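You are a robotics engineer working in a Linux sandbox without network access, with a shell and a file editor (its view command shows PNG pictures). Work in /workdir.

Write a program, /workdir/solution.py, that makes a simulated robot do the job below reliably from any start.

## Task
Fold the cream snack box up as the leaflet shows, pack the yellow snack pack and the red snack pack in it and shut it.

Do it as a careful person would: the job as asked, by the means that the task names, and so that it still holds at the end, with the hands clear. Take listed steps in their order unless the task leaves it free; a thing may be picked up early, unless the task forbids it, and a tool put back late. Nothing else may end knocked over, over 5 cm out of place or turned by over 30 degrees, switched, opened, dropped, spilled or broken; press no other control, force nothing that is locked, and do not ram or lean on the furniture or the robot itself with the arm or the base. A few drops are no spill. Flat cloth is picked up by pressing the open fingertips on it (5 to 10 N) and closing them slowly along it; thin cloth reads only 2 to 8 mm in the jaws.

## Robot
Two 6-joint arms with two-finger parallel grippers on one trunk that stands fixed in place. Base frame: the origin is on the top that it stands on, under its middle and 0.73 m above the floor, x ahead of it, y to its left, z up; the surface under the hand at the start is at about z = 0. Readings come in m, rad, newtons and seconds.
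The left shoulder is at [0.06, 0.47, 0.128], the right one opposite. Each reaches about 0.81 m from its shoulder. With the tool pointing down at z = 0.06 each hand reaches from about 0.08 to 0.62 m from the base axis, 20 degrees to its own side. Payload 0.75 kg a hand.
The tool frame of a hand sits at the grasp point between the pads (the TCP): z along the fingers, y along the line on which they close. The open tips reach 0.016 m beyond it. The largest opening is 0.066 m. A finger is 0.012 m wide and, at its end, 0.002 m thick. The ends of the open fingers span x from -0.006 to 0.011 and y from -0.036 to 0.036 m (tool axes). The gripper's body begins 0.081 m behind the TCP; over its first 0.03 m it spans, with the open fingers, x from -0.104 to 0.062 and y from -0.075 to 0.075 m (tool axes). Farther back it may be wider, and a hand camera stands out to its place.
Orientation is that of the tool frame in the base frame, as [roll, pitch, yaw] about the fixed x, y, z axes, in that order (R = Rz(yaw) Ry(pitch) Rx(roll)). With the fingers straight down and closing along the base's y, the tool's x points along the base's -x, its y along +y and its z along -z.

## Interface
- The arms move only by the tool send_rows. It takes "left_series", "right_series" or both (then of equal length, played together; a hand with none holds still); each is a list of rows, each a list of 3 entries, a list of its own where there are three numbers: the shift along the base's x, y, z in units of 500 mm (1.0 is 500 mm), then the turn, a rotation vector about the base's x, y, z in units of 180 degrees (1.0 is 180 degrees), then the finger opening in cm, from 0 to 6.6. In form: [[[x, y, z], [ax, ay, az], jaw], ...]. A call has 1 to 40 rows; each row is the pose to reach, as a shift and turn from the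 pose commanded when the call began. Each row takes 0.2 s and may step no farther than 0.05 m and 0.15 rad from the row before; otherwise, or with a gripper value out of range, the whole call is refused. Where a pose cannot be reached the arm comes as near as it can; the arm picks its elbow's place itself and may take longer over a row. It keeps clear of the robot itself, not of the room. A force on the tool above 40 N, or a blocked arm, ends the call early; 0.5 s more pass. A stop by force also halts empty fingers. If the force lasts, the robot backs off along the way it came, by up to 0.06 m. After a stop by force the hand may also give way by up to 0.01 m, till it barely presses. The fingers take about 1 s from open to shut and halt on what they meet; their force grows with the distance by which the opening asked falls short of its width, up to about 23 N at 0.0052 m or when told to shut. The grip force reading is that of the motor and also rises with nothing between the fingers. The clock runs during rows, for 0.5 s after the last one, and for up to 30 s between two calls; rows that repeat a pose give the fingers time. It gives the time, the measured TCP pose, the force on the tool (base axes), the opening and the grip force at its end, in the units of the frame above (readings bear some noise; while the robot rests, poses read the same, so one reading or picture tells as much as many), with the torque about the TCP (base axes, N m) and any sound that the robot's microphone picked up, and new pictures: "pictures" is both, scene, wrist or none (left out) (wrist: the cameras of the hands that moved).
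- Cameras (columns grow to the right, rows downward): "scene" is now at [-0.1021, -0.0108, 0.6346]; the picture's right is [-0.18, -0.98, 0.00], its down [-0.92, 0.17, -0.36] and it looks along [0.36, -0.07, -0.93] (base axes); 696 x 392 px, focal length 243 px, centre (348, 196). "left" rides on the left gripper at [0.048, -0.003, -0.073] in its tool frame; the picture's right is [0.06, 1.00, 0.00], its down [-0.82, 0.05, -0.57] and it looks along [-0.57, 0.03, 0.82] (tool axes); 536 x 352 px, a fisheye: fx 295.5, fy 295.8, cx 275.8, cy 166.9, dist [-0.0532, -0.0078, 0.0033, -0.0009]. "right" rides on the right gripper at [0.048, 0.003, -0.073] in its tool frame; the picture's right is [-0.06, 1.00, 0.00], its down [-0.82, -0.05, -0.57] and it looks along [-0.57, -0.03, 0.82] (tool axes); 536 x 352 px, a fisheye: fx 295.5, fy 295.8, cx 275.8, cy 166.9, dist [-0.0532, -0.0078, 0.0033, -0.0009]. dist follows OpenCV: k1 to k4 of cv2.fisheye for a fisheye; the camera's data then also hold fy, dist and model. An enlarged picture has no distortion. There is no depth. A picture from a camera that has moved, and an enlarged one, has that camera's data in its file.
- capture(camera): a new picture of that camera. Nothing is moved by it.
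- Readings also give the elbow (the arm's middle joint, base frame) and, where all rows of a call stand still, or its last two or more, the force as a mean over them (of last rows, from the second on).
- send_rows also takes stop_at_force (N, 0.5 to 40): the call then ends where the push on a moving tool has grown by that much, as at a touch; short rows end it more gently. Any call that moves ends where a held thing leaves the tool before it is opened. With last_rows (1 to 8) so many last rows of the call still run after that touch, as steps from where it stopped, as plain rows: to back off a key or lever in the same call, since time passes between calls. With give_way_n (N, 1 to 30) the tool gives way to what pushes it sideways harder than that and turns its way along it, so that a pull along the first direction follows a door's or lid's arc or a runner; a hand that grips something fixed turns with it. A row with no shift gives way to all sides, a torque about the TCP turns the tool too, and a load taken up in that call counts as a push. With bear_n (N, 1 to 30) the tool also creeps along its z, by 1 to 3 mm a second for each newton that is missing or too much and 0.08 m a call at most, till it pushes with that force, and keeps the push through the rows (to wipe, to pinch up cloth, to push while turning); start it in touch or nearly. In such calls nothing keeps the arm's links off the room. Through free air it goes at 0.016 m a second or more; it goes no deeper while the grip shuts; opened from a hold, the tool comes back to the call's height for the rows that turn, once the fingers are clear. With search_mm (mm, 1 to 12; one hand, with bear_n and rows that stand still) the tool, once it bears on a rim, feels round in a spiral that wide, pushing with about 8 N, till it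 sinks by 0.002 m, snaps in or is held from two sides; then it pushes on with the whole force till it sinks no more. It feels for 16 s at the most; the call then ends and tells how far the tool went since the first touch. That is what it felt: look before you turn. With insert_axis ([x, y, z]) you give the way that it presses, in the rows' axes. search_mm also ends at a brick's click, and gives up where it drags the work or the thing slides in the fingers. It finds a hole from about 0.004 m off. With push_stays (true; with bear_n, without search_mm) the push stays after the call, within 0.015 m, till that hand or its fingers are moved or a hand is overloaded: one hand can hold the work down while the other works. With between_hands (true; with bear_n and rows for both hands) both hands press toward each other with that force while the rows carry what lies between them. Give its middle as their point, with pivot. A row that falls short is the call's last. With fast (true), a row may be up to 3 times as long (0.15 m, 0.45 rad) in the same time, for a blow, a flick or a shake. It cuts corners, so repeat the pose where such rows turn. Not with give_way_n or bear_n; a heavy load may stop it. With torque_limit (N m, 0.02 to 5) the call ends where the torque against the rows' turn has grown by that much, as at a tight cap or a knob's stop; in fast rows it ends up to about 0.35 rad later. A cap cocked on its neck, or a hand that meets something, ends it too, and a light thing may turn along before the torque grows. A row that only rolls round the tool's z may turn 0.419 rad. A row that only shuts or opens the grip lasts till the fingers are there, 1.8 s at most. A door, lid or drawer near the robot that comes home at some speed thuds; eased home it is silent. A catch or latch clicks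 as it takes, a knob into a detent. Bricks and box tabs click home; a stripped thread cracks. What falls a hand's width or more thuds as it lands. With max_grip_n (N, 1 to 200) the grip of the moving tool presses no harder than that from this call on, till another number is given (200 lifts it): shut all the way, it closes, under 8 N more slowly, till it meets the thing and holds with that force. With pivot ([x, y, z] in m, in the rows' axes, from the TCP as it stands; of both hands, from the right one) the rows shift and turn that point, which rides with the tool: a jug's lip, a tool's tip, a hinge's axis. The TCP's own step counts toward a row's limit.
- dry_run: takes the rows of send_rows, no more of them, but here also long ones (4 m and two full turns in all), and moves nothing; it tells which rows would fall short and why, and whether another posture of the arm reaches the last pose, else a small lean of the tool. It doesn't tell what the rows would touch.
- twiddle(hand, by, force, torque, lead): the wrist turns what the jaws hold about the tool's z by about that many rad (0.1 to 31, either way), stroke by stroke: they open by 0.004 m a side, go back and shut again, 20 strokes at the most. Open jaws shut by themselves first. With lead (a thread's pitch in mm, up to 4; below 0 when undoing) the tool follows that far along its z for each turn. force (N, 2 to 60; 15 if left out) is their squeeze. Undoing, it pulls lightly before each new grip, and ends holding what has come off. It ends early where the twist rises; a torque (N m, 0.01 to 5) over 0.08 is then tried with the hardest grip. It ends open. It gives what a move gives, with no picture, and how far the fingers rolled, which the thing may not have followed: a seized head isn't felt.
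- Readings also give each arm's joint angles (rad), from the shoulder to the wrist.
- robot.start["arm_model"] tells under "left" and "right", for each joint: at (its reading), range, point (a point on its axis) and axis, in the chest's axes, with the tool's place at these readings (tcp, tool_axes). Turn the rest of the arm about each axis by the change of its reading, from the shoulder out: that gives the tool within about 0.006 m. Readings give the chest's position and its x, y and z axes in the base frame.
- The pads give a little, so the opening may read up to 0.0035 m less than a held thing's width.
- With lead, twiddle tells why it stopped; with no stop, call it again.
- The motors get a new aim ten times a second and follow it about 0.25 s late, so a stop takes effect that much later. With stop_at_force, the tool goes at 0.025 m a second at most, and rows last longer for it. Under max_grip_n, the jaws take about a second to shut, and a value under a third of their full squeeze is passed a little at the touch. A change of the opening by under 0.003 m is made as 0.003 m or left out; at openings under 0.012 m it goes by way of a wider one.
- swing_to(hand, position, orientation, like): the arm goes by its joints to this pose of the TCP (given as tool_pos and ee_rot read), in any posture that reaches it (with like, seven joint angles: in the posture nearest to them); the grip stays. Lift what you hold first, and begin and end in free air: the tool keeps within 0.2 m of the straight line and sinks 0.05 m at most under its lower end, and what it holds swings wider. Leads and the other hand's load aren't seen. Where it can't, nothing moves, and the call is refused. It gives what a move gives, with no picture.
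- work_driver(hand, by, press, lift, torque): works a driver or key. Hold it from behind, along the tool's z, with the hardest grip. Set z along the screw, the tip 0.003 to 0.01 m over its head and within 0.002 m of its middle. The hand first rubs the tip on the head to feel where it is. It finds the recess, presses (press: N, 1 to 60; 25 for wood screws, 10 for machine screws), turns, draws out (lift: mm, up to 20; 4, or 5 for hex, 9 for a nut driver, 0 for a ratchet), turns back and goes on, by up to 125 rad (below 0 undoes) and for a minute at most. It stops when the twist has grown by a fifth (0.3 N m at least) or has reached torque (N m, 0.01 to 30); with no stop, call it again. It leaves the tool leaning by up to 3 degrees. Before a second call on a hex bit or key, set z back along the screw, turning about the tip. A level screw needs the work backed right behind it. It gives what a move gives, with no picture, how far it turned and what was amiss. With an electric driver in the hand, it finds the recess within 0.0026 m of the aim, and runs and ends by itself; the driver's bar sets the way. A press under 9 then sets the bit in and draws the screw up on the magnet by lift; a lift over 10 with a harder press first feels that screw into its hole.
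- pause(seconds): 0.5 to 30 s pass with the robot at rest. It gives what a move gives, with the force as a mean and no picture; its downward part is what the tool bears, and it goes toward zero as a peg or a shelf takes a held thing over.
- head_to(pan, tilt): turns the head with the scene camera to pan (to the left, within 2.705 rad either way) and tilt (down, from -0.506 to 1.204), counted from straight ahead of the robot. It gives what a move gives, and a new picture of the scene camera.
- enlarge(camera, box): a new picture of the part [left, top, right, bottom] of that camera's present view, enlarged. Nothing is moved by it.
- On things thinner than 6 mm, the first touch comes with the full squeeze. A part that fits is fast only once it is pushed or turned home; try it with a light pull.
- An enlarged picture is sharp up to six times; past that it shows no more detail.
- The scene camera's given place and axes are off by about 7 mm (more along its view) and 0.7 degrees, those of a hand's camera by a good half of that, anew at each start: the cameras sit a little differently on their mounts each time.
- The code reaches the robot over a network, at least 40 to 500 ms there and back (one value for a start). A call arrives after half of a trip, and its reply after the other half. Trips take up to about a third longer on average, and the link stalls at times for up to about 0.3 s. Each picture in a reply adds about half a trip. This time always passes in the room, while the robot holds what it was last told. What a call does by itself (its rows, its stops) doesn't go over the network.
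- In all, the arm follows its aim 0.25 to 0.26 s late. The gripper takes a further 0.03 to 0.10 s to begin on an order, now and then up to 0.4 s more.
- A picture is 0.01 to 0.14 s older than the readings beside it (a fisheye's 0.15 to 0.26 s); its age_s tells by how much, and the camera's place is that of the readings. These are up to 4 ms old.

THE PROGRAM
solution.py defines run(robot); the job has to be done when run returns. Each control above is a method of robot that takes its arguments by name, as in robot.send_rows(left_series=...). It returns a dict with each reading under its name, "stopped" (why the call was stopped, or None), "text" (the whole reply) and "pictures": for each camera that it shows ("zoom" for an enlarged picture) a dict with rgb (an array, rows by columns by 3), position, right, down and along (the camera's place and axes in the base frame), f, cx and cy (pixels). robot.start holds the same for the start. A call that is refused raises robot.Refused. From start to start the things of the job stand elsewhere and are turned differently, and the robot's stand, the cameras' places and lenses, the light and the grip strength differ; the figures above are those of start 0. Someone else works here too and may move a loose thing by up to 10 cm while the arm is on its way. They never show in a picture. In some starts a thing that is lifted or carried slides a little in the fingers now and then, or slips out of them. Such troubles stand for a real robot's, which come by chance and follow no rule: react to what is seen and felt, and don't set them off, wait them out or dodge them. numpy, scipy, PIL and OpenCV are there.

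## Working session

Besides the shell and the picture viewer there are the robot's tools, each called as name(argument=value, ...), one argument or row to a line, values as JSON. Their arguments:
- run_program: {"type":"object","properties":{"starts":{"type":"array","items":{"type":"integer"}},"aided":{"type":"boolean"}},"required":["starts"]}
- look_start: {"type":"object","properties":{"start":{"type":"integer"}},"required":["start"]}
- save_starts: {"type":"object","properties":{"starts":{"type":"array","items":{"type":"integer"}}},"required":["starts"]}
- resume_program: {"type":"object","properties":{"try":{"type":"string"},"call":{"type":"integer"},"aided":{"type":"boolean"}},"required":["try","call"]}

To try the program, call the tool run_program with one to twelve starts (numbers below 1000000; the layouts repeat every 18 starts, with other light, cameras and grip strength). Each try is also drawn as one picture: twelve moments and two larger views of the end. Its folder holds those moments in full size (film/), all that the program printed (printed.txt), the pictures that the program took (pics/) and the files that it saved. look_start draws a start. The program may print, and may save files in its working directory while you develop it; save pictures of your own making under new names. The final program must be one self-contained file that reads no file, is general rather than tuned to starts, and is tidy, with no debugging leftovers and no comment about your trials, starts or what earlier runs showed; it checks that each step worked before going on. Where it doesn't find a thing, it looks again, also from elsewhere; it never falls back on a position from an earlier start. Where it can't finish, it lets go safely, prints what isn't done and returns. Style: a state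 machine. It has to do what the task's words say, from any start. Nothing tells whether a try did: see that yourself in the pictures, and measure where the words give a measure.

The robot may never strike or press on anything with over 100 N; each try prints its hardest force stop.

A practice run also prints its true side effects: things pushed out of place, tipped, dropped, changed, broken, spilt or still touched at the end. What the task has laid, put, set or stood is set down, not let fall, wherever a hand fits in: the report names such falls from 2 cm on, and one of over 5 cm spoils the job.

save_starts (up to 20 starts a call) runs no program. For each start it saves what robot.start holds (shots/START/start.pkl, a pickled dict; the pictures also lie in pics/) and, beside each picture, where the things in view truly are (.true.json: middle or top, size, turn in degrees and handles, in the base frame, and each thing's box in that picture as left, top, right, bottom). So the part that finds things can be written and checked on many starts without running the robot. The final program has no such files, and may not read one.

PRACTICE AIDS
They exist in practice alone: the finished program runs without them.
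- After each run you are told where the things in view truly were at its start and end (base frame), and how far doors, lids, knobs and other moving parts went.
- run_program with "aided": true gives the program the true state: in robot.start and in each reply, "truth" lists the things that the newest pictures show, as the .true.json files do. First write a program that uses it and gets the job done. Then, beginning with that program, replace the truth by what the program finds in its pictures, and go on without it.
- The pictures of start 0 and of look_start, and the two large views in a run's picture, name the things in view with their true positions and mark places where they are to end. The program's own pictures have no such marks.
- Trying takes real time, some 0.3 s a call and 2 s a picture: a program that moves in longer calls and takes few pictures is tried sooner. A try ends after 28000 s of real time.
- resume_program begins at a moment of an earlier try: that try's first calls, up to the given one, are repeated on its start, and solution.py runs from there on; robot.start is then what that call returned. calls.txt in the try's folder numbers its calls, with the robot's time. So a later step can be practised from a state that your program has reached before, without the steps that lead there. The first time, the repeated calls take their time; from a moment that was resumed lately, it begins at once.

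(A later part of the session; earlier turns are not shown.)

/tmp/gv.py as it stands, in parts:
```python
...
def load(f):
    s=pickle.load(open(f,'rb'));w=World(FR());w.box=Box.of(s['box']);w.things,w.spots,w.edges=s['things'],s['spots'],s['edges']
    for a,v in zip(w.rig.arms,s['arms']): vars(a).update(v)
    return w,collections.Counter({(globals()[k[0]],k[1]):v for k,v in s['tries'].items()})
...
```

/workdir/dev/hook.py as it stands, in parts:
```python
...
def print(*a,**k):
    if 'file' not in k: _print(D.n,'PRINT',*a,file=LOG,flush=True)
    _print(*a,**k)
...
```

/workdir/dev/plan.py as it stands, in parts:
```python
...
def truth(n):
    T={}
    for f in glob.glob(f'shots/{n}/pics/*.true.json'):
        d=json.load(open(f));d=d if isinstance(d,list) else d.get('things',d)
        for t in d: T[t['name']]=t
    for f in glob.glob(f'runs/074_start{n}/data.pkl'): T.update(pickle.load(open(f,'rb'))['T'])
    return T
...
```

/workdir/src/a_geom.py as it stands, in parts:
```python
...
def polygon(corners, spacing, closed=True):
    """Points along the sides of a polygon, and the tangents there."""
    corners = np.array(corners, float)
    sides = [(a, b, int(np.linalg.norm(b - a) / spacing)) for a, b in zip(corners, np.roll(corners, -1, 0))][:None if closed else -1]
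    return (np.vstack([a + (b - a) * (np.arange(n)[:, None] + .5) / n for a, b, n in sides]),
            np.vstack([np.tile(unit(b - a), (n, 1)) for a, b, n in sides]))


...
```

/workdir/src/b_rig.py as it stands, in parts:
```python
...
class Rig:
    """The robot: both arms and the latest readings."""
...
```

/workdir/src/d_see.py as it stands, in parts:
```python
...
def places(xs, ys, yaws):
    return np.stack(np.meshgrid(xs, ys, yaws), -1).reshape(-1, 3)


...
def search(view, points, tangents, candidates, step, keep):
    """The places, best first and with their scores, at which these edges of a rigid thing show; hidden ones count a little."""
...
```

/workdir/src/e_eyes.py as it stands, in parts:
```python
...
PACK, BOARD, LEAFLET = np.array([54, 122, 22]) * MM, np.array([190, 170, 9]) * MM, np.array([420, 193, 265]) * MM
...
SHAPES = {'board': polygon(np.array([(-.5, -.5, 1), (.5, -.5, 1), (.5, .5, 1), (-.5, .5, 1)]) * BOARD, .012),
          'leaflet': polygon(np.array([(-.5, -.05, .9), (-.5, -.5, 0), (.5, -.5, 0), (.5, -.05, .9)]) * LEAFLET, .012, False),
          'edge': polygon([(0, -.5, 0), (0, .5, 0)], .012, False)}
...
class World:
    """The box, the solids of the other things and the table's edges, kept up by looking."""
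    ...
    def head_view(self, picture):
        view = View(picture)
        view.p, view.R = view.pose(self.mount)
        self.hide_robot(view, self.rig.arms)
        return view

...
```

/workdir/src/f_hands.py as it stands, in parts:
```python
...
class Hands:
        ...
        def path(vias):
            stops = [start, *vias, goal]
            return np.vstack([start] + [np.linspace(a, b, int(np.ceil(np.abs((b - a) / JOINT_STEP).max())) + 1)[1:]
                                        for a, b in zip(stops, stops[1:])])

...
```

```bash
cd /workdir; cat src/a_geom.py
```

```text
"""Fold the cream snack box, pack the two snack packs in it and shut it.

One hand holds the box down while the other bends each crease past its place, so that it
springs back to it. The head camera tells where the box is and how far each panel stands.
Lengths are in metres and angles in degrees, but for joints and poses (radians).
"""
import collections
import contextlib
import copy
import functools
import itertools
import re

import cv2
import numpy as np
from scipy.optimize import least_squares
from scipy.spatial.transform import Rotation

MM = 0.001
X, Y, Z = np.eye(3)


class Retry(Exception):
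    """A step went otherwise than planned: let go, look again and start it anew."""


class GiveUp(Exception):
    """The job cannot be finished."""


# ---------------------------------------------------------------- geometry

def unit(v):
    v = np.asarray(v, float)
    return v / np.linalg.norm(v, axis=-1, keepdims=True)


def turn(axis, degrees):
    return Rotation.from_rotvec(unit(axis) * np.radians(degrees)).as_matrix()


def about(i, angle):
    """Rotation matrices about base axis i for an array of angles (rad)."""
    angle = np.asarray(angle, float)
    R = np.zeros(angle.shape + (3, 3))
    j, k = (i + 1) % 3, (i + 2) % 3
    R[..., i, i] = 1
    R[..., j, j] = R[..., k, k] = np.cos(angle)
    R[..., k, j] = np.sin(angle)
    R[..., j, k] = -np.sin(angle)
    return R


def frame(z, y):
    z = unit(z)
    y = unit(y - z * (y @ z))
    return np.column_stack([np.cross(y, z), y, z])


def rotvec(R):
    return Rotation.from_matrix(R).as_rotvec()


def matrix(v):
    return Rotation.from_rotvec(v).as_matrix()


def apply(R, v):
    return np.einsum('...ij,...j->...i', R, v)


def polygon(corners, spacing, closed=True):
    """Points along the sides of a polygon, and the tangents there."""
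    corners = np.array(corners, float)
    sides = [(a, b, int(np.linalg.norm(b - a) / spacing)) for a, b in zip(corners, np.roll(corners, -1, 0))][:None if closed else -1]
    return (np.vstack([a + (b - a) * (np.arange(n)[:, None] + .5) / n for a, b, n in sides]),
            np.vstack([np.tile(unit(b - a), (n, 1)) for a, b, n in sides]))


def wrap(angle):
    return (angle + np.pi) % (2 * np.pi) - np.pi


# ---------------------------------------------------------------- the box
# Card coordinates (mm) of the flat blank: x across, y towards the lid, z = 0 on the table.
# Each panel: parent, a point of its crease, its outward direction, its outline.

def half(points):
    return points + [(-x, y) for x, y in points[::-1]]


PANELS = {
    'floor': (None, (0, 0), (0, 1), half([(94, -86.6), (94, 86.6)])),
    'front wall': ('floor', (0, -86.6), (0, -1), half([(94, -86.6), (95.4, -91.6), (95.4, -137.6)])),
    'wall top': ('front wall', (0, -137.6), (0, -1), half([(91.1, -137.6), (91.1, -144.4)])),
    'inner wall': ('wall top', (0, -144.4), (0, -1), half(
        [(91.1, -144.4), (88.2, -191.8), (70.5, -191.8), (68.5, -194.8), (35.5, -194.8), (33.5, -191.8)])),
    'back wall': ('floor', (0, 86.6), (0, 1), half([(94, 86.6), (94, 137.6)])),
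    'lid': ('back wall', (0, 137.6), (0, 1), half([(89.5, 137.6), (89.5, 300.8)])),
    'lid flap': ('lid', (0, 300.8), (0, 1), half([(84.5, 300.8), (73, 343.3)])),
}
SIDES = {'left': -1, 'right': 1}
for _name, _s in SIDES.items():
    PANELS[f'{_name} side'] = ('floor', (94 * _s, 0), (_s, 0),
                               [(94 * _s, -83.3), (145 * _s, -83.3), (145 * _s, 83.3), (94 * _s, 83.3)])
    for _end, _e in (('front', -1), ('back', 1)):
        PANELS[f'{_name} {_end} ear'] = (f'{_name} side', (120 * _s, 83.3 * _e), (0, _e), [
            (x * _s, y * _e) for x, y in ((97, 83.3), (97, 141.7), (133, 141.7), (143, 122), (143, 83.3))])
    PANELS[f'{_name} lid wing'] = ('lid', (89.5 * _s, 219), (_s, 0), [(x * _s, y) for x, y in (
        (89.5, 144), (98, 145.5), (106, 150.5), (115, 159.5), (124, 173), (132.4, 191), (132.4, 278), (89.5, 294))])
SLOTS = [[(x * _s, y) for x, y in ((33.5, -81.5), (33.5, -76.8), (70.1, -76.8), (70.1, -81.5))] for _s in SIDES.values()]
FRAME, FRAME_LINE = half([(80.8, 145), (80.8, 292)]), 1.7 * MM  # printed on the lid's outer face
CREASES = list(PANELS)[1:]
FRONT = ['front wall', 'wall top', 'inner wall']
LID = ['back wall', 'lid', 'lid flap']
CARD = 3 * MM
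LATCHED = dict(zip(FRONT, (89.5, 80., 99.3))) | {f'{side} {part}': 90. for side in SIDES for part in ('side', 'front ear')}
CLOSED = {'back wall': 88.5, 'lid flap': 88.} | {f'{side} {part}': 89. for side in SIDES for part in ('lid wing', 'back ear')}
RIM_SPACING = 6


def family(name):
    return [name] + [n for child in PANELS if PANELS[child][0] == name for n in family(child)]


class Panel:
    """A panel in space. Its axes: along the crease, away from it, and out of its inner face."""

    def __init__(self, name, R, t):
        _, point, outward, outline = PANELS[name]
        point, outward = np.r_[point, 1.5] * MM, np.r_[outward, 0.]
        axes = np.column_stack([np.cross(outward, Z), outward, Z])
        self.origin, self.axes = R @ point + t, R @ axes
        self.along, self.out, self.inner = self.axes.T
        self.outline = (np.array(outline) * MM - point[:2]) @ axes[:2, :2]
        self.low, self.high = self.outline.min(0), self.outline.max(0)

    def at(self, along, out, inner=0.):
        return self.origin + self.axes @ [along, out, inner]


class Box:
    """The box's place on the table and the angle of each crease; arrays stand for many boxes at once."""

    def __init__(self, x, y, yaw, angles=None):
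        self.centre, self.yaw, self.R = np.stack([x, y, 0 * x], -1), yaw, about(2, yaw)
        self.angles = {name: 0. for name in CREASES} | (angles or {})
        self._moves = {'floor': (self.R, self.centre)}

    @staticmethod
    def of(state):
        return Box(*state.T[:3], dict(zip(CREASES, state.T[3:])))

    def state(self):
        return np.r_[self.centre[:2], self.yaw, [self.angles[name] for name in CREASES]]

    def bent(self, angles):
        return Box(*self.centre[:2], self.yaw, self.angles | angles)

    def placed(self, x, y, yaw):
        return Box(x, y, yaw, self.angles)

    def tipped(self, wall, angle):
        """The box with its tray tipped up about this wall's crease, while the wall stays as it lies."""
        box = self.bent({wall: self.angles[wall] + angle})
        (R, t), (Q, s) = self.move(wall), box.move(wall)
        box._moves = {'floor': (R @ Q.T @ self.R, t + R @ Q.T @ (self.centre - s))}
        return box

    def toward(self, goal, bow, t):
        """The box a part of the way to the goal's place, on a course that bows out by that much."""
        centre = self.centre + np.multiply.outer(t, goal.centre - self.centre) + np.multiply.outer(4 * t * (1 - t), bow)
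        return self.placed(*centre.T[:2], self.yaw + wrap(goal.yaw - self.yaw) * t)

    def at(self, x, y, z=0.):
        """The point with these coordinates (mm) over the floor."""
        return self.centre + self.R @ [x, y, z] * MM

    def bend(self, names):
        return sum(self.angles[name] for name in names)

    def move(self, name):
        """Rotation and shift that take the panel from the flat blank to its place."""
        if name not in self._moves:
            parent, point, outward, _ = PANELS[name]
            R, t = self.move(parent)
            point = np.r_[point, 1.5] * MM
            Q = about(0, np.radians(self.angles[name]) * outward[1]) if outward[1] \
                else about(1, -np.radians(self.angles[name]) * outward[0])
            self._moves[name] = R @ Q, t + apply(R, point - Q @ point)
        return self._moves[name]

    def moves(self):
        rotations, shifts = zip(*map(self.move, PANELS))
        return np.stack(rotations, -3), np.stack(shifts, -2)

    def __getitem__(self, name):
        return Panel(name, *self.move(name))

    def solids(self, names=PANELS):
        panels = [self[name] for name in names]
        return [(p.at(*(p.low + p.high) / 2), p.axes, np.r_[p.high - p.low, CARD] / 2) for p in panels]

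    def corners(self, names=PANELS):
        panels = [self[name] for name in names]
        return np.vstack([p.origin + p.outline @ p.axes[:, :2].T for p in panels])

    def rim(self):
        """Points along all edges of the card, the ways out of the card there, and its inner normals."""
        R, t = self.moves()
        R, t = R[..., RIM_PANEL, :, :], t[..., RIM_PANEL, :]
        return apply(R, RIM_AT) + t, apply(R, RIM_OUT), R[..., 2]


def latched(box):
    """Whether the inner wall's tabs are in their slots, which holds the front and the sides fast."""
    return box.angles['front wall'] > 82 and box.bend(FRONT) > 262


def closed(box):
    """Whether the lid is so far down that the wings and the flap are inside."""
    return box.bend(LID[:2]) > 165


def flattened(box):
    """The box with the walls that have hardly left the table laid flat, and what hangs on them."""
    flat = [wall for wall in CREASES if PANELS[wall][0] == 'floor' and box.angles[wall] < 3.5]
    return box.bent({name: 0. for wall in flat for name in family(wall) if abs(box.angles[name]) < 7})


def held_angles(box):
    """The angles that the box's own build keeps as they are."""
    return (LATCHED if latched(box) else {}) | (CLOSED if closed(box) else {})


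def rim_points():
    """Rows of panel index, kind of edge, point and outward direction, round each panel, the floor's slots and the printed frame."""
    for i, (name, (parent, point, outward, outline)) in enumerate(PANELS.items()):
        children = [(at, out) for above, at, out, _ in PANELS.values() if above == name]
        for corners in np.array([outline] if parent else SLOTS, float):
            sense = np.sign(cv2.contourArea(np.float32(corners), True)) * (1 if parent else -1)
            for a, b in zip(corners, np.roll(corners, -1, 0)):
                middle, out = (a + b) / 2, unit([b[1] - a[1], a[0] - b[0], 0]) * sense
                if all(abs((middle - at) @ way) > .1 for at, way in children):
                    crease = abs((middle - point) @ outward) < .1
                    n = int(np.linalg.norm(b - a) / RIM_SPACING + .3) // (1 + crease)
                    yield from ((i, 'crease' if crease else 'cut', np.r_[a + (b - a) * (k + .5) / n, 1.5] * MM, out) for k in range(n))
    for at, tangent in zip(*polygon([(x, y, 1.5) for x, y in FRAME], 1.5 * RIM_SPACING)):
        yield list(PANELS).index('lid'), 'print', at * MM, np.cross(tangent, Z)


RIM_PANEL, RIM_KIND, RIM_AT, RIM_OUT = map(np.array, zip(*rim_points()))
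RIM_CUT, RIM_CREASE, RIM_PRINT = (RIM_KIND == kind for kind in ('cut', 'crease', 'print'))


# ---------------------------------------------------------------- arm kinematics
# The pose of a hand is that of the point between its fingertips.

SHOULDER = {'left': np.array([.06, .47, .128]), 'right': np.array([.06, -.47, .128])}
UPPER_ARM, FOREARM, HAND, TIP = np.array([.05955, 0, .3]), .3, .216, .016
JOINT_STIFFNESS = np.array([110, 265, 227, 75, 120, 30.])


def links(side, q):
    """Elbow, wrist, fingertip point and tool axes for joint angles q (..., 6)."""
    R = about(2, q[..., 0]) @ about(1, q[..., 1])
    elbow = SHOULDER[side] + R @ UPPER_ARM
    R = R @ about(1, q[..., 2])
    wrist = elbow + R[..., 2] * FOREARM
    R = R @ about(2, q[..., 3]) @ about(1, q[..., 4]) @ about(2, q[..., 5])
    return elbow, wrist, wrist + R[..., 2] * HAND, R


def solve(side, p, R):
    """Joint angles, elbow up, for these poses; out of reach, the arm comes out straight."""
    w = p - R[..., 2] * HAND - SHOULDER[side]
    length, bend = np.linalg.norm(UPPER_ARM), np.arctan2(UPPER_ARM[0], UPPER_ARM[2])
    e = np.arccos(np.clip(((w * w).sum(-1) - length ** 2 - FOREARM ** 2) / (2 * length * FOREARM), -1, 1))
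    waist = np.arctan2(w[..., 1], w[..., 0])
    shoulder = (np.arctan2(np.hypot(w[..., 0], w[..., 1]), w[..., 2]) - bend
                - np.arctan2(FOREARM * np.sin(e), length + FOREARM * np.cos(e)))
    c, s, pitch = np.cos(waist)[..., None], np.sin(waist)[..., None], (shoulder + e + bend)[..., None]
    ahead, side = c * R[..., 0, :] + s * R[..., 1, :], c * R[..., 1, :] - s * R[..., 0, :]
    under, along = np.cos(pitch) * ahead - np.sin(pitch) * R[..., 2, :], np.sin(pitch) * ahead + np.cos(pitch) * R[..., 2, :]
    return np.stack([waist, shoulder, e + bend, np.arctan2(side[..., 2], under[..., 2]),
                     np.arccos(np.clip(along[..., 2], -1, 1)), np.arctan2(along[..., 1], -along[..., 0])], -1)


def spring(side, q, force):
    """By how much the joints give when the fingertips push with this force."""
    elbow, wrist, tip, R = links(side, q)
    pitch, roll = about(2, q[..., 0])[..., 1], unit(wrist - elbow)
    joints = ((Z, SHOULDER[side]), (pitch, SHOULDER[side]), (pitch, elbow), (roll, wrist),
              (apply(R, about(2, -q[..., 5])[..., 1]), wrist), (R[..., 2], wrist))
    return np.stack([(axis * np.cross(tip - at, force)).sum(-1) for axis, at in joints], -1) / JOINT_STIFFNESS
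```

```bash
cd /workdir; cat src/e_eyes.py
```

```text
# ---------------------------------------------------------------- finding the other things

PACK, BOARD, LEAFLET = np.array([54, 122, 22]) * MM, np.array([190, 170, 9]) * MM, np.array([420, 193, 265]) * MM
LABEL, LABEL_OFF = np.array([44, 40]) * MM, 21 * MM
LABEL_LINES = np.array([(14.5, 12.5, 2.5), (18, 4, 2.5), (11, -6.5, 4), (7, -15, 2.5)]) * MM  # half length, height, half height
COLOURS = {'yellow': lambda r, g, b: np.minimum(r, g) - b - 1.5 * np.maximum(r - g - .3, 0), 'red': lambda r, g, b: r - np.maximum(g, b)}


SHAPES = {'board': polygon(np.array([(-.5, -.5, 1), (.5, -.5, 1), (.5, .5, 1), (-.5, .5, 1)]) * BOARD, .012),
          'leaflet': polygon(np.array([(-.5, -.05, .9), (-.5, -.5, 0), (.5, -.5, 0), (.5, -.05, .9)]) * LEAFLET, .012, False),
          'edge': polygon([(0, -.5, 0), (0, .5, 0)], .012, False)}


def solids_of(name, place):
    centre, R = place * [1, 1, 0], about(2, place[2])
    if name == 'board':
        return [(centre + Z * BOARD[2] / 2, R, BOARD / 2)]
    slope, size = np.degrees(np.arctan2(LEAFLET[1] / 2, LEAFLET[2])), np.array([LEAFLET[0], 6 * MM, np.hypot(LEAFLET[1] / 2, LEAFLET[2])])
    return [(centre + R @ (LEAFLET * [0, s / 4, .5]), R @ turn(X, s * slope), size / 2) for s in (1, -1)] + [(centre, R, LEAFLET * [.5, .5, .04])]


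def colourful(rgb, colour):
    return COLOURS[colour](*np.moveaxis(np.log(rgb + np.float32(12)), -1, 0))


def labels(view, colour, on_table):
    """Points of the table's area at which a label of this colour may lie, likeliest first."""
    rgb, points = view.top(np.array([.15, 0, .028]), .55, 3 * MM)
    level = cv2.GaussianBlur(colourful(rgb, colour), (0, 0), 3.5) * (on_table(points) > 0)
    peaks = np.argwhere((level == cv2.dilate(level, np.ones((21, 21)))) & (level > .4))
    return [points[i, j] for i, j in sorted(peaks, key=lambda peak: -level[tuple(peak)])[:4]]


def shows_print(view, box):
    """Whether the three orange nuts that are printed on the lid show where they should."""
    lid = box['lid']
    points = [[lid.at(x + dx, .1035 + dy, -CARD / 2) for dx in (-.006, .006) for dy in (-.003, .003)] for x in (-.036, 0, .036, -.066, .066)]
    levels = colourful(view.read(view.rgb, view.project(np.array(points))), 'yellow').mean(1)
    return np.median(levels[:3]) > levels[3:].min() + .2


def read_label(view, colour, near):
    """The pack whose label lies near this point, at its height, as a solid; None if there is none."""
    step = .5 * MM
    rgb, points = view.top(near, .06, step)
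    level = colourful(rgb, colour)
    peak = np.quantile(level, .95)
    mask = cv2.morphologyEx(np.uint8(level > .72 * peak), cv2.MORPH_CLOSE, np.ones((5, 5)))
    outlines = cv2.findContours(mask, cv2.RETR_EXTERNAL, cv2.CHAIN_APPROX_NONE)[0]
    if peak < .6 or not outlines:
        return None
    mask = cv2.drawContours(0 * mask, [max(outlines, key=cv2.contourArea)], 0, 1, -1)
    pixels = np.argwhere(cv2.morphologyEx(mask, cv2.MORPH_OPEN, cv2.getStructuringElement(cv2.MORPH_ELLIPSE, (17, 17))))
    if not .8 < len(pixels) * step ** 2 / LABEL.prod() < 1.25:
        return None
    offsets = (pixels - pixels.mean(0)) @ [step, 1j * step]
    yaws = np.angle(-(offsets ** 4).sum()) / 4 + np.arange(4) * np.pi / 2
    ink, local = -level[tuple(pixels.T)], offsets * np.exp(-1j * yaws)[:, None]
    inner = np.abs(np.stack([local[0].real, local[0].imag])).max(0) < 18 * MM
    text = np.any([(np.abs(local.real) < length) & (np.abs(local.imag - y) < height) for length, y, height in LABEL_LINES], 0)
    match = [np.corrcoef(ink[inner], lines[inner])[0, 1] for lines in text]
    R = about(2, yaws[np.argmax(match)])
    return (points[tuple(pixels.T)].mean(0) + R @ [0, LABEL_OFF, -PACK[2] / 2], R, PACK / 2) if max(match) > .25 else None


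# ---------------------------------------------------------------- what is known of the scene

HEAD_TILT = 1.2
ANYWHERE = places(np.arange(-.05, .4, .015), np.arange(-.42, .43, .015), np.radians(np.arange(0, 360, 5)))
CALIBRATION_SPREAD = np.r_[[.04] * 6, [.012] * 3, [.003] * 3, [.008] * 3]
CORNERS = np.array(list(itertools.product((-1, 1), repeat=3)))
ROUND = unit([way for way in itertools.product((-1, 0, 1), repeat=3) if any(way)])
BODIES = [centre + CORNERS * (size + 4 * MM) @ axes.T for centre, axes, size in ROBOT] + [
    (x, y, 0) + np.vstack([about(2, np.arange(16) * np.pi / 8) @ (radius + 8 * MM, 0, z) for z in (0, top)]) for x, y, radius, top in POSTS]
ALL_ROUND, BEHIND = (Z * .1, np.eye(3), np.array([1, 1, .17])), (-X * .4, np.eye(3), np.array([.28, 1, .25]))  # where unseen things may stand
FINGERS_IN_VIEW = np.int32([[(186, 98), (192, 145), (146, 352), (0, 352), (0, 168)], [(358, 98), (355, 145), (410, 352), (536, 352), (536, 168)]])


def balls(centres, radii):
    return (centres[:, None] + radii[:, None, None] * ROUND).reshape(-1, 3)


class World:
    """The box, the solids of the other things and the table's edges, kept up by looking."""

    def __init__(self, rig):
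        self.rig, self._box, self.things, self.spots = rig, None, {'unseen': [ALL_ROUND]}, {}
        self.edges = [(-X, .065)]  # the robot's foot stands on the table, so it reaches back that far
        self.mount, self.head, self.pending = np.zeros(6), None, {}

    @property
    def box(self):
        return self._box

    @box.setter
    def box(self, box):
        """The packs that lie in the box go along with it."""
        for colour in self.packed():
            (centre, axes, size), R = self.things[colour][0], box.R @ self._box.R.T
            self.things = self.things | {colour: [(box.centre + R @ (centre - self._box.centre), R @ axes, size)]}
        self._box = box

    def imagined(self, box):
        world = copy.copy(self)
        world.box = box
        return world

    def but(self, *names):
        """The solids of the things outside the box, but for the named ones."""
        names += tuple(self.packed())
        return [solid for name, solids in self.things.items() if name not in names for solid in solids]

    def sheets(self):
        """The box's panels as last seen, and as the step under way is expected to leave them."""
        moved = {name for crease in self.pending for name in family(crease)}
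        return self.box.solids() + self.box.bent(self.pending).solids(moved) if self.box else []

    def on_table(self, points):
        """How far inside the table's edges each point lies."""
        return np.min([limit - points @ normal for normal, limit in self.edges], 0)

    def hide_robot(self, view, arms):
        for body in BODIES:
            view.hide(body)
        for arm in arms:
            at = spheres(arm.side, arm.joints() + arm.offset, arm.opening()) + arm.shift
            view.hide(balls(np.array([SHOULDER[arm.side], at[-len(UPPER_AT) - 1]]), np.array([.06, .05])))
            for part in slice(0, FINGERS, 2), slice(1, FINGERS, 2), slice(FINGERS, WHOLE_HAND), slice(WHOLE_HAND - 1, -len(UPPER_AT)):
                view.hide(balls(at[part], RADII[part] + 4 * MM))

    def head_view(self, picture):
        view = View(picture)
        view.p, view.R = view.pose(self.mount)
        self.hide_robot(view, self.rig.arms)
        return view

    def wide(self, pan=None):
        reply = self.rig.call('capture', camera='scene') if pan is None else self.rig.call('head_to', pan=pan, tilt=HEAD_TILT)
        self.head = self.head_view(reply['pictures']['scene'])
        return self.head

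    def zoom(self, points, margin):
        u, size = self.head.project(points), self.head.rgb.shape[1::-1]
        u, margin = np.column_stack([u.real, u.imag]), margin / self.head.pixel(points.mean(0))
        low = np.clip(u.min(0) - margin, 0, np.subtract(size, 40))
        corners = np.r_[low, np.clip(u.max(0) + margin, low + 40, size)]
        return self.head_view(self.rig.call('enlarge', camera='scene', box=[int(v) for v in corners])['pictures']['zoom'])

    def hand_picture(self, arm):
        """A picture of the hand's camera, and where that camera is said to sit from the fingertips."""
        self.rig.call('pause', seconds=.5)
        picture = self.rig.call('capture', camera=arm.side)['pictures'][arm.side]
        (p, R), (eye, axes) = arm.reading(), View.given(picture)
        return picture, (eye - p) @ R - Z * TIP, R.T @ axes

    def hand_view(self, arm):
        (picture, eye, axes), (p, R) = self.hand_picture(arm), arm.pose()
        view = View(picture, p + R @ eye, R @ axes)
        view.p, view.R = view.pose(arm.mount)
        cv2.fillPoly(view.free, FINGERS_IN_VIEW, 0)
        self.hide_robot(view, [self.rig.other(arm)])
        return view, (arm.joints(), eye, axes)

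    def find_blank(self):
        """Find the flat blank, and take the head camera's true height and tilt from it."""
        for pan in 0, .5, -.5:
            box = search_box(self.wide(pan), Box(.15, 0., 0.), ANYWHERE, .015, 40)
            if Outline(self.head, box).share(self.head)[0] > .55:
                self.wide(0)
                view, fixed = self.zoom(box.corners(), .025), np.zeros(len(CREASES))
                box, _ = refine(view, box, np.r_[PLACE_SPREAD * 9, fixed, np.zeros(6)], (12, 8, 5))
                box, _ = refine(view, box, np.r_[PLACE_SPREAD * 9, fixed, .005, .005, .008, .01, .01, .01], (8, 5, 3, 2, 2))
                if Outline(view, box).share(view)[0] > .75:
                    p, R = View.given(view.picture)
                    self.box, self.mount = box, np.r_[(view.p - p) @ R, rotvec(R.T @ view.R)]
                    return
        raise Retry('the flat box is nowhere to be seen')

    def find_surroundings(self):
        view, self.things, self.spots, self.edges = self.wide(), {}, {}, self.edges[:1]
        lines = np.array([(d * np.cos(a), d * np.sin(a), a) for a in np.radians(np.arange(-18, 19, 1.5)) for d in np.arange(.2, .6, .01)])
        for score, place in search(view, *SHAPES['edge'], lines, .01, 6):
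            normal = about(2, place[2]) @ X
            if score > .6 and self.box.centre @ normal < place[:2] @ normal[:2] - .05:
                self.edges.append((normal, place[:2] @ normal[:2]))
        self.find_thing('leaflet', places(np.arange(.25, .65, .012), np.arange(-.55, .55, .012), np.radians(np.arange(-130, -49, 4))))
        if 'leaflet' not in self.things:
            self.things['unseen'] = [BEHIND]
        for colour in COLOURS:
            self.find_pack(colour)
        x, y, _ = np.mean([self.things[colour][0][0] for colour in COLOURS], 0)
        near = np.arange(-.12, .12, .012)
        self.find_thing('board', places(x + near, y + near, np.radians(np.arange(0, 180, 5))))

    def find_thing(self, name, candidates):
        """Take the best of these places for the thing, if it shows there clearly better than where it was.

        Where another place fits it about as well, that is kept clear of too.
        """
        candidates = candidates[self.on_table(candidates) > .06]
        if len(candidates):
            (score, place), *others = search(self.head, *SHAPES[name], candidates, .012, 4)
            known = search(self.head, *SHAPES[name], self.spots[name][None], 3 * MM, 1)[0][0] if name in self.spots else 0
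            if score > max(.55, known + .25):
                rivals = [other for fit, other in others if fit > score - .04 and .04 < np.linalg.norm((other - place)[:2]) < .2]
                self.spots[name], self.things[name] = place, [solid for at in [place] + rivals[:1] for solid in solids_of(name, at)]

    def nearby(self, view, box):
        """The box where it best fits, should someone have moved it."""
        return search_box(view, box, around(box.state()[:3], .012, 10, .17), .012)

    def look(self):
        """Bring the box's state up to date; a step may have left its creases as expected or as they were."""
        guesses, loose = [self.box] + [self.box.bent(self.pending)] * bool(self.pending), self.pending
        shown = ['floor'] + [name for name in CREASES if self.box.corners([name])[:, 2].max() > .01] + [
            name for crease in loose for name in family(crease)]
        self.wide()
        for attempt, enough in enumerate((.72, .68, .64, .6)):
            view = self.zoom(np.vstack([box.corners(PANELS if attempt else shown) for box in guesses]), .03)
            view.learn_card(guesses[0])
            fits = [(box, score) for box, score in (fit_box(view, guess, loose) for guess in guesses) if not closed(box) or shows_print(view, box)]
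            box, _ = max(fits, key=lambda fit: fit[1], default=(None, 0))
            if box and Outline(view, box).share(view)[0] > enough:
                break
            guesses = [search_box(self.head, guess, ANYWHERE, .015, 40) if attempt == 1 else self.nearby(self.head, guess) for guess in guesses]
            loose = CREASES if attempt else loose
        else:
            raise Retry('the box is not to be made out')
        self.box, self.pending = flattened(box), {}
        for name, place in list(self.spots.items()):
            self.find_thing(name, around(place, .012, 9, .2))

    def follow(self, guess, loose):
        """Bring the box's place and the loose creases up to date while the hands are lowering the lid."""
        self.wide()
        view = self.zoom(guess.corners(), .05)
        view.learn_card(guess)
        held, near = {name: angle for name, angle in guess.angles.items() if name not in loose}, around(guess.state()[:3], .008, 5, .25)
        starts = [search_box(view, guess.bent({'lid': guess.angles['lid'] + off}), near, .008, 4) for off in (-8, -2, 4)]
        box, _ = max((fit_box(view, start, loose, held) for start in starts), key=lambda fit: fit[1])
        self.box = box if Outline(view, box).share(view)[0] > .6 else guess

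    def confirm(self):
        """Make sure, just before touching it, that the box has not been moved."""
        view = self.wide()
        moved = self.nearby(view, self.box)
        if (np.abs(moved.corners(['floor']) - self.box.corners(['floor'])).max() > 5 * MM
                and Outline(view, moved).score(view, .6) > Outline(view, self.box).score(view, .6) + 15):
            self.box = moved
            raise Retry('the box has been moved')

    def rest_height(self, point):
        """How high the face lies on which a pack at this point rests."""
        if self.in_box(point):
            return CARD
        return BOARD[2] * ('board' not in self.things or distance(point * [1, 1, 0], self.things['board']) < .01)

    def packed(self):
        return [colour for colour in COLOURS if colour in self.things and self.in_box(self.things[colour][0][0])]

    def in_box(self, point):
        return bool((np.abs((point - self.box.centre) @ self.box.R)[:2] < (.094, .085)).all())

    def across_box(self, colour):
        return (self.things[colour][0][0] - self.box.centre) @ self.box.R[:, 0]

    def well_laid(self, colour):
        """Whether the pack lies lengthwise in one half of the box, clear of where the wings and the flap go."""
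        centre, axes, size = self.things[colour][0]
        x, y, _ = ((centre + np.array([(1, 1, 0), (1, -1, 0), (-1, 1, 0), (-1, -1, 0)]) * size @ axes.T - self.box.centre) @ self.box.R).T
        return bool((x * np.sign(x.mean())).min() > -6 * MM and np.abs(x).max() < .084 and y.min() > -.064 and y.max() < .088)

    def find_pack(self, colour):
        for pan in None, .5, -.5:
            for point in labels(self.wide(pan), colour, self.on_table):
                point = point * [1, 1, 0] + Z * (self.rest_height(point) + PACK[2])
                pack = read_label(self.zoom(point[None], .07), colour, point)
                if pack:
                    self.things[colour] = [pack]
                    return pan and self.wide(0)
        self.wide(0)
        raise Retry(f'the {colour} snack pack is nowhere to be seen')

    def viewpoints(self, arm, used, count):
        """Postures, as unlike as may be, in which the flat blank tells the hand's camera well where it is."""
        view, (_, eye, axes) = self.hand_view(arm)
        aims = np.array([(*self.box.at(x, y), far) for x in (-70, 70) for y in (-140, -50, 50) for far in (.2, .28)])
        R, aims = np.repeat(POKERS[0], len(aims), 0), np.tile(aims, (len(POKERS[0]), 1))
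        cameras = aims[:, :3] - R @ axes @ unit([0, -.2, 1]) * aims[:, 3:]
        q = solve(arm.side, cameras - R @ eye, R)
        at = spheres(arm.side, q, OPEN)
        fit = (strain(q) < .6) & (at[:, 0, 2] > .055) & (np.min([own_room(at), room(at, self.but()), headroom(at)], 0) > .04)
        points, out, _ = (part[RIM_CUT][::2] for part in self.box.rim())
        rays = points - cameras[fit, None]
        view.p, view.R, view.free[:] = np.zeros(3), np.eye(3), 1
        cv2.fillPoly(view.free, FINGERS_IN_VIEW, 0)
        seen = view.read(view.free, view.project(rays @ (R @ axes)[fit])) * np.all([from_robot(points - rays * t) > .01 for t in (.03, .15, .3)], 0)
        normals = unit(np.cross(rays, np.cross(Z, out))) * (seen / np.linalg.norm(rays, axis=-1))[..., None]
        J = np.concatenate([normals, np.cross(rays, normals)], -1) * view.picture['f']
        doubt = np.sqrt(np.linalg.inv(np.swapaxes(J, 1, 2) @ J + np.eye(6)).diagonal(0, 1, 2)[:, :3].sum(1))
        q = q[fit][doubt < max(1.2 * MM, np.quantile(doubt, .25) if len(doubt) else 0)]
        if len(q) < count:
            raise Retry('a hand cannot get a view of the box')
        picks = list(used) or [q[np.argmin(np.linalg.norm(q - q.mean(0), axis=1))]]
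        while len(picks) < len(used) + count:
            picks.append(q[np.argmax(np.linalg.norm((q[:, None] - picks) * [1.5, 1.5, 1.5, .8, 1, .4], axis=-1).min(1))])
        return picks[len(used):]

    def sight(self, arm):
        """Where the hand's camera truly is, told by the flat blank in its picture; None if it doesn't show."""
        view, reading = self.hand_view(arm)
        outline, (p, R), fits = Outline(view, self.box), (view.p, view.R), []
        turns = np.radians(places(np.arange(-8, 8.1), np.arange(-8, 8.1), np.arange(-8, 8.1, 2)))
        u = view.project(outline.points[::2], np.hstack([0 * turns, turns]))
        scores = view.edges(u, outline.normals[::2], 4, .1).sum(1)
        for _ in range(4):
            best = turns[np.argmax(scores)]
            scores[np.abs(turns - best).max(1) < .04] = -np.inf
            view.p, view.R = p, R @ matrix(best)
            _, information = refine(view, self.box, np.r_[np.zeros(3 + len(CREASES)), [.012] * 3, [.05] * 3], (14, 10, 7, 5, 3, 2, 2))
            outline = Outline(view, self.box)
            fits.append((outline.score(view), *outline.share(view), view.p, view.R, information))
        _, share, points, p, R, information = max(fits, key=lambda fit: fit[0])
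        view.p, view.R = p, R
        if share > .8 and points > 50:
            spread = np.linalg.inv(information) / 2 + np.diag([.4 * MM] * 3 + [.002] * 3) ** 2
            return *reading, p, R, np.linalg.inv(np.linalg.cholesky(spread))


def calibrate(arm, sights):
    """Fit the offsets of the arm's joints, base and camera to its sights; returns how badly each is met."""
    q, eye, axes, seen_at, seen_axes, weights = map(np.array, zip(*sights))

    def misses(x):
        *_, p, R = links(arm.side, q + x[:6])
        p, R = p + x[6:9] + apply(R, eye + axes @ x[9:12]), R @ axes @ matrix(x[12:])
        back = np.swapaxes(seen_axes, 1, 2)
        return apply(weights, np.hstack([apply(back, p - seen_at), rotvec(back @ R)]))

    x = least_squares(lambda x: np.r_[misses(x).ravel(), x / CALIBRATION_SPREAD], np.r_[arm.offset, arm.shift, arm.mount],
                      loss='soft_l1', f_scale=2, x_scale=CALIBRATION_SPREAD).x
    held = arm.joints_for(arm.p, arm.R)
    arm.offset, arm.shift, arm.mount = np.split(x, [6, 9])
    arm.p, arm.R = arm.pose_at(held)
    return np.sqrt((misses(x) ** 2).mean(1))
```

```bash
cd /workdir; cat dev/plan.py dev/v5.py; cat /tmp/s22.py /tmp/snap.py
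```

```text
# offline: plan the whole job on a layout with expected outcomes
import glob,json,sys,time,pickle
exec(''.join(open(f).read() for f in sorted(glob.glob('src/[a-y]_*.py'))))
np.set_printoptions(precision=1,suppress=True,linewidth=200)
SHORT={'left side':'LS','right side':'RS','left front ear':'LF','right front ear':'RF','left back ear':'LB','right back ear':'RB','front wall':'F','wall top':'T','inner wall':'I','back wall':'B','lid':'L','lid flap':'P','left lid wing':'LW','right lid wing':'RW','left side again':'LS2','right side again':'RS2'}
def truth(n):
    T={}
    for f in glob.glob(f'shots/{n}/pics/*.true.json'):
        d=json.load(open(f));d=d if isinstance(d,list) else d.get('things',d)
        for t in d: T[t['name']]=t
    for f in glob.glob(f'runs/074_start{n}/data.pkl'): T.update(pickle.load(open(f,'rb'))['T'])
    return T
class FA:
    def __init__(s,side): s.side=side;s.offset=np.zeros(6);s.shift=np.zeros(3);s.tried=[]
class FR:
    def __init__(s): s.left,s.right=s.arms=FA('left'),FA('right')
    other=Rig.other
    def call(s,*a,**k): pass
EDGE={5:.329,8:.397,14:.339}
def world_of(n):
    T=truth(n);w=World(FR());b=T['cream snack box'];w.box=Box(*b['centre'][:2],np.radians(b['yaw']));w.things={}
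    for k,nm in(('box leaflet','leaflet'),('small board','board')):
        if k in T: w.things[nm]=solids_of(nm,np.r_[T[k]['centre'][:2],np.radians(T[k]['yaw'])])
    for c in COLOURS:
        t=T.get(c+' snack pack') or T['small board'];w.things[c]=[(np.r_[t['centre'][:2],.02],about(2,np.radians(t['yaw'])),PACK/2)]
    if n in EDGE: w.edges.append((X,EDGE[n]))
    w.find_pack=lambda c:None;w.look=lambda *a,**k:None
    return w
def fake(s,*parts):
    w=s.world
    if hasattr(s,'goal'):
        w.box=s.goal
    elif isinstance(s,Pack): w.things[s.colour]=[(w.box.at(parts[0].label[0],10,14),w.box.R,PACK/2)]
    else:
        e=dict(s.expected)
        if isinstance(s,Ear): n=s.name.split()[0]+' side';e[n]=w.box.angles[n]-3
        w.box=w.box.bent(e)
for c in Tip,Raise,Ear,Roll,Twist,Crimp,Pack,Shut,PressShut,Drag,Carry: c.play=fake
def told(s,name,step,cost,parts,shift):
    if shift: g=shift[0].goal;print('[%.1f>%d,%d,%d%s]'%(cost,*g.centre[:2]*1e3,np.degrees(g.yaw),'b%d'%(np.linalg.norm(shift[0].bow)*1e3) if shift[0].bow.any() else ''),end=' ',flush=True)
    else: print('%s%s%s%.1f'%(type(step).__name__[:2],SHORT.get(name,name[0]),parts[0].arm.side[0] if parts else '?',cost),end=' ',flush=True)
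Job.told=told
if __name__=='__main__':
  for n in map(int,sys.argv[1:]):
    w=world_of(n);j=Job(w);j.state='sides';t=time.time();print(n,'%d,%d,%d'%(*w.box.centre[:2]*1e3,np.degrees(w.box.yaw)),end=': ')
    try: j.run()
    except GiveUp as e: print('GIVEUP',e,end=' ')
    print('%.0fs'%(time.time()-t))
import sys;sys.path.insert(0,'dev')
from plan import *
import types
S=[(n,pickle.load(open(f'runs/074_start{n}/data.pkl','rb'))) for n in (4,5,8,13,14,15)]+[(n,None) for n in (0,1,2,3,7,9,10,11,12,16,17,6)]
for n,D in S[int(sys.argv[1])::2]:
    st=pickle.load(open(f'shots/{n}/start.pkl','rb'));T=D['T'] if D else truth(n);pic=D['scene'] if D else st['pictures']['scene']
    w=World(Rig(types.SimpleNamespace(start=D['reply'] if D else st)));v=w.head=w.head_view(pic);t=time.time();B=T['cream snack box']
    anywhere = places(np.arange(-.05, .4, .015), np.arange(-.42, .43, .015), np.radians(np.arange(0, 360, 5)))
    b=w.box=search_box(v,Box(.15,0.,0.),anywhere,.015,40);o=[n,'box e%.0f %.2f %.0fs'%(np.linalg.norm(b.centre-B['centre'])*1e3,Outline(v,b).share(v)[0],time.time()-t)]
    lines = np.array([(d * np.cos(a), d * np.sin(a), a) for a in np.radians(np.arange(-18, 19, 1.5)) for d in np.arange(.2, .6, .01)])
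    o+=['edge']+['%.2f:%.0f'%(s,1e3*(p[0]*np.cos(p[2])+p[1]*np.sin(p[2]))) for s,p in search(v,*SHAPES['edge'],lines,.01,6)[:2]]
    c=(np.array(T['red snack pack']['centre'])+T['yellow snack pack']['centre'])/2;near=np.arange(-.12,.12,.012)
    for k,nm,C in ('box leaflet','leaflet',places(np.arange(.25, .65, .012), np.arange(-.55, .55, .012), np.radians(np.arange(-130, -49, 4)))),('small board','board',places(c[0]+near,c[1]+near,np.radians(np.arange(0,180,5)))):
        o+=[nm]+['%.2f:e%.0f'%(s,1e3*np.linalg.norm(p[:2]-T[k]['centre'][:2]) if k in T else -1) for s,p in search(v,*SHAPES[nm],C,.012,4)[:2]]
    print(*o,flush=True)
import sys;sys.path.insert(0,'/tmp')
from snap import *
for f in '0665','0692','0712','0764':
    w,j=world_from('runs/086_start22/snap%s.pkl'%f);t=time.time()
    try:
        print(f,end=' ');j.run()
    except GiveUp as e: print('GIVEUP',e)
    print('%.0fs'%(time.time()-t))
import sys;sys.path.insert(0,'dev')
from plan import *
def world_from(f):
    s=pickle.load(open(f,'rb'));w=World(FR());w.box=Box.of(s['box']);w.things,w.spots,w.edges=s['things'],s['spots'],s['edges']
    for a,v in zip(w.rig.arms,s['arms']): a.offset,a.shift=v['offset'],v['shift']
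    w.find_pack=lambda c:None;w.look=lambda *a,**k:None
    j=Job(w);j.state=s['state'];j.tries.update({(globals()[k[0]],k[1]):v for k,v in s['tries'].items()});return w,j
def real_arms(w,s):
    for a,v in zip(w.rig.arms,s['arms']): vars(a).update(v);a.tried=list(v['tried'])
for n in 'pose_at','joints_for': setattr(FA,n,getattr(Arm,n))
FA.joints=lambda a:a.joints_for(a.p,a.R)
```

```bash
cd /workdir; export OMP_NUM_THREADS=1 OPENBLAS_NUM_THREADS=1
cat > /tmp/leaf.py <<'E'
import sys;sys.path.insert(0,'dev')
from plan import *
import types
S=[(n,pickle.load(open(f'runs/074_start{n}/data.pkl','rb'))) for n in (4,5,8,13,14,15)]+[(n,None) for n in (0,1,2,3,7,9,10,11,12,16,17,6)]
V={'old':SHAPES['leaflet'],
 'closed':polygon(np.array([(-.5,.25,1),(-.5,-.5,0),(.5,-.5,0),(.5,.25,1)])*LEAFLET,.012),
 'open':polygon(np.array([(-.5,.25,1),(-.5,-.5,0),(.5,-.5,0),(.5,.25,1)])*LEAFLET,.012,False)}
for n,D in S[int(sys.argv[1])::2]:
    st=pickle.load(open(f'shots/{n}/start.pkl','rb'));T=D['T'] if D else truth(n);pic=D['scene'] if D else st['pictures']['scene']
    w=World(Rig(types.SimpleNamespace(start=D['reply'] if D else st)));v=w.head=w.head_view(pic)
    k='box leaflet';o=[n,T[k]['centre'][:2] if k in T else None,T[k]['yaw'] if k in T else None]
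    C=places(np.arange(.25, .65, .012), np.arange(-.55, .55, .012), np.radians(np.arange(-130, -49, 4)))
    for nm,sh in V.items():
        o+=[nm]+['%.2f:e%.0f/%.0f'%(s,1e3*np.linalg.norm(p[:2]-T[k]['centre'][:2]) if k in T else -1,(np.degrees(p[2])-T[k]['yaw']+90)%180-90 if k in T else 0) for s,p in search(v,*sh,C,.012,4)[:2]]
    print(*o,flush=True)
E
(python /tmp/leaf.py 0 > /tmp/l0.txt &  python /tmp/leaf.py 1 > /tmp/l1.txt; wait); cat /tmp/l0.txt /tmp/l1.txt
```

```text
4 [0.409, -0.081] -87.0 old 0.80:e10/1 0.70:e10/4 closed 0.77:e6/1 0.76:e9/0 open 0.86:e9/0 0.86:e9/1
8 None None old 0.62:e-1/0 0.59:e-1/0 closed 0.52:e-1/0 0.52:e-1/0 open 0.59:e-1/0 0.59:e-1/0
14 None None old 0.61:e-1/0 0.60:e-1/0 closed 0.52:e-1/0 0.51:e-1/0 open 0.58:e-1/0 0.58:e-1/0
0 [0.458, -0.204] -92.0 old 0.78:e2/-0 0.78:e1/0 closed 0.70:e6/-0 0.58:e7/-1 open 0.76:e6/-1 0.76:e6/-0
2 [0.442, -0.215] -98.0 old 0.74:e11/1 0.71:e9/2 closed 0.73:e11/0 0.73:e12/1 open 0.77:e11/0 0.73:e14/2
7 [0.456, -0.144] -87.0 old 0.77:e11/1 0.73:e15/3 closed 0.78:e10/-0 0.70:e8/2 open 0.80:e10/1 0.69:e5/3
10 [0.454, -0.15] -87.0 old 0.74:e9/0 0.73:e8/-1 closed 0.71:e12/-0 0.68:e16/2 open 0.86:e10/1 0.78:e7/3
12 [0.402, -0.246] -89.0 old 0.78:e9/0 0.71:e112/-1 closed 0.79:e9/0 0.79:e9/1 open 0.90:e9/0 0.90:e9/0
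17 [0.489, -0.222] -90.0 old 0.82:e5/-0 0.79:e5/-2 closed 0.73:e7/-1 0.73:e7/-1 open 0.89:e7/-1 0.87:e7/-2
5 None None old 0.64:e-1/0 0.64:e-1/0 closed 0.53:e-1/0 0.53:e-1/0 open 0.61:e-1/0 0.60:e-1/0
13 [0.381, -0.262] -90.0 old 0.76:e115/0 0.75:e12/1 closed 0.84:e12/1 0.76:e12/2 open 0.89:e11/1 0.89:e11/1
15 [0.492, -0.193] -85.0 old 0.76:e4/0 0.76:e4/-0 closed 0.66:e4/0 0.57:e7/-2 open 0.79:e4/-0 0.63:e136/-1
1 [0.481, -0.107] -100.0 old 0.77:e6/1 0.67:e11/4 closed 0.76:e4/1 0.76:e4/1 open 0.86:e5/2 0.84:e6/0
3 [0.45, -0.164] -79.0 old 0.83:e14/0 0.82:e15/-1 closed 0.65:e16/0 0.59:e15/-0 open 0.78:e16/-0 0.70:e15/-0
9 [0.445, -0.189] -93.0 old 0.69:e2/0 0.69:e2/0 closed 0.67:e7/0 0.67:e7/1 open 0.74:e8/0 0.73:e8/1
11 [0.474, -0.171] -95.0 old 0.66:e5/1 0.66:e5/1 closed 0.64:e17/1 0.64:e17/1 open 0.76:e17/1 0.76:e17/1
16 [0.416, -0.258] -91.0 old 0.82:e4/1 0.79:e6/-1 closed 0.82:e9/-0 0.73:e10/2 open 0.88:e7/0 0.87:e7/-1
6 [0.461, -0.215] -86.0 old 0.81:e25/-0 0.81:e25/-0 closed 0.66:e25/-1 0.57:e35/-3 open 0.78:e25/-1 0.76:e23/-2
```

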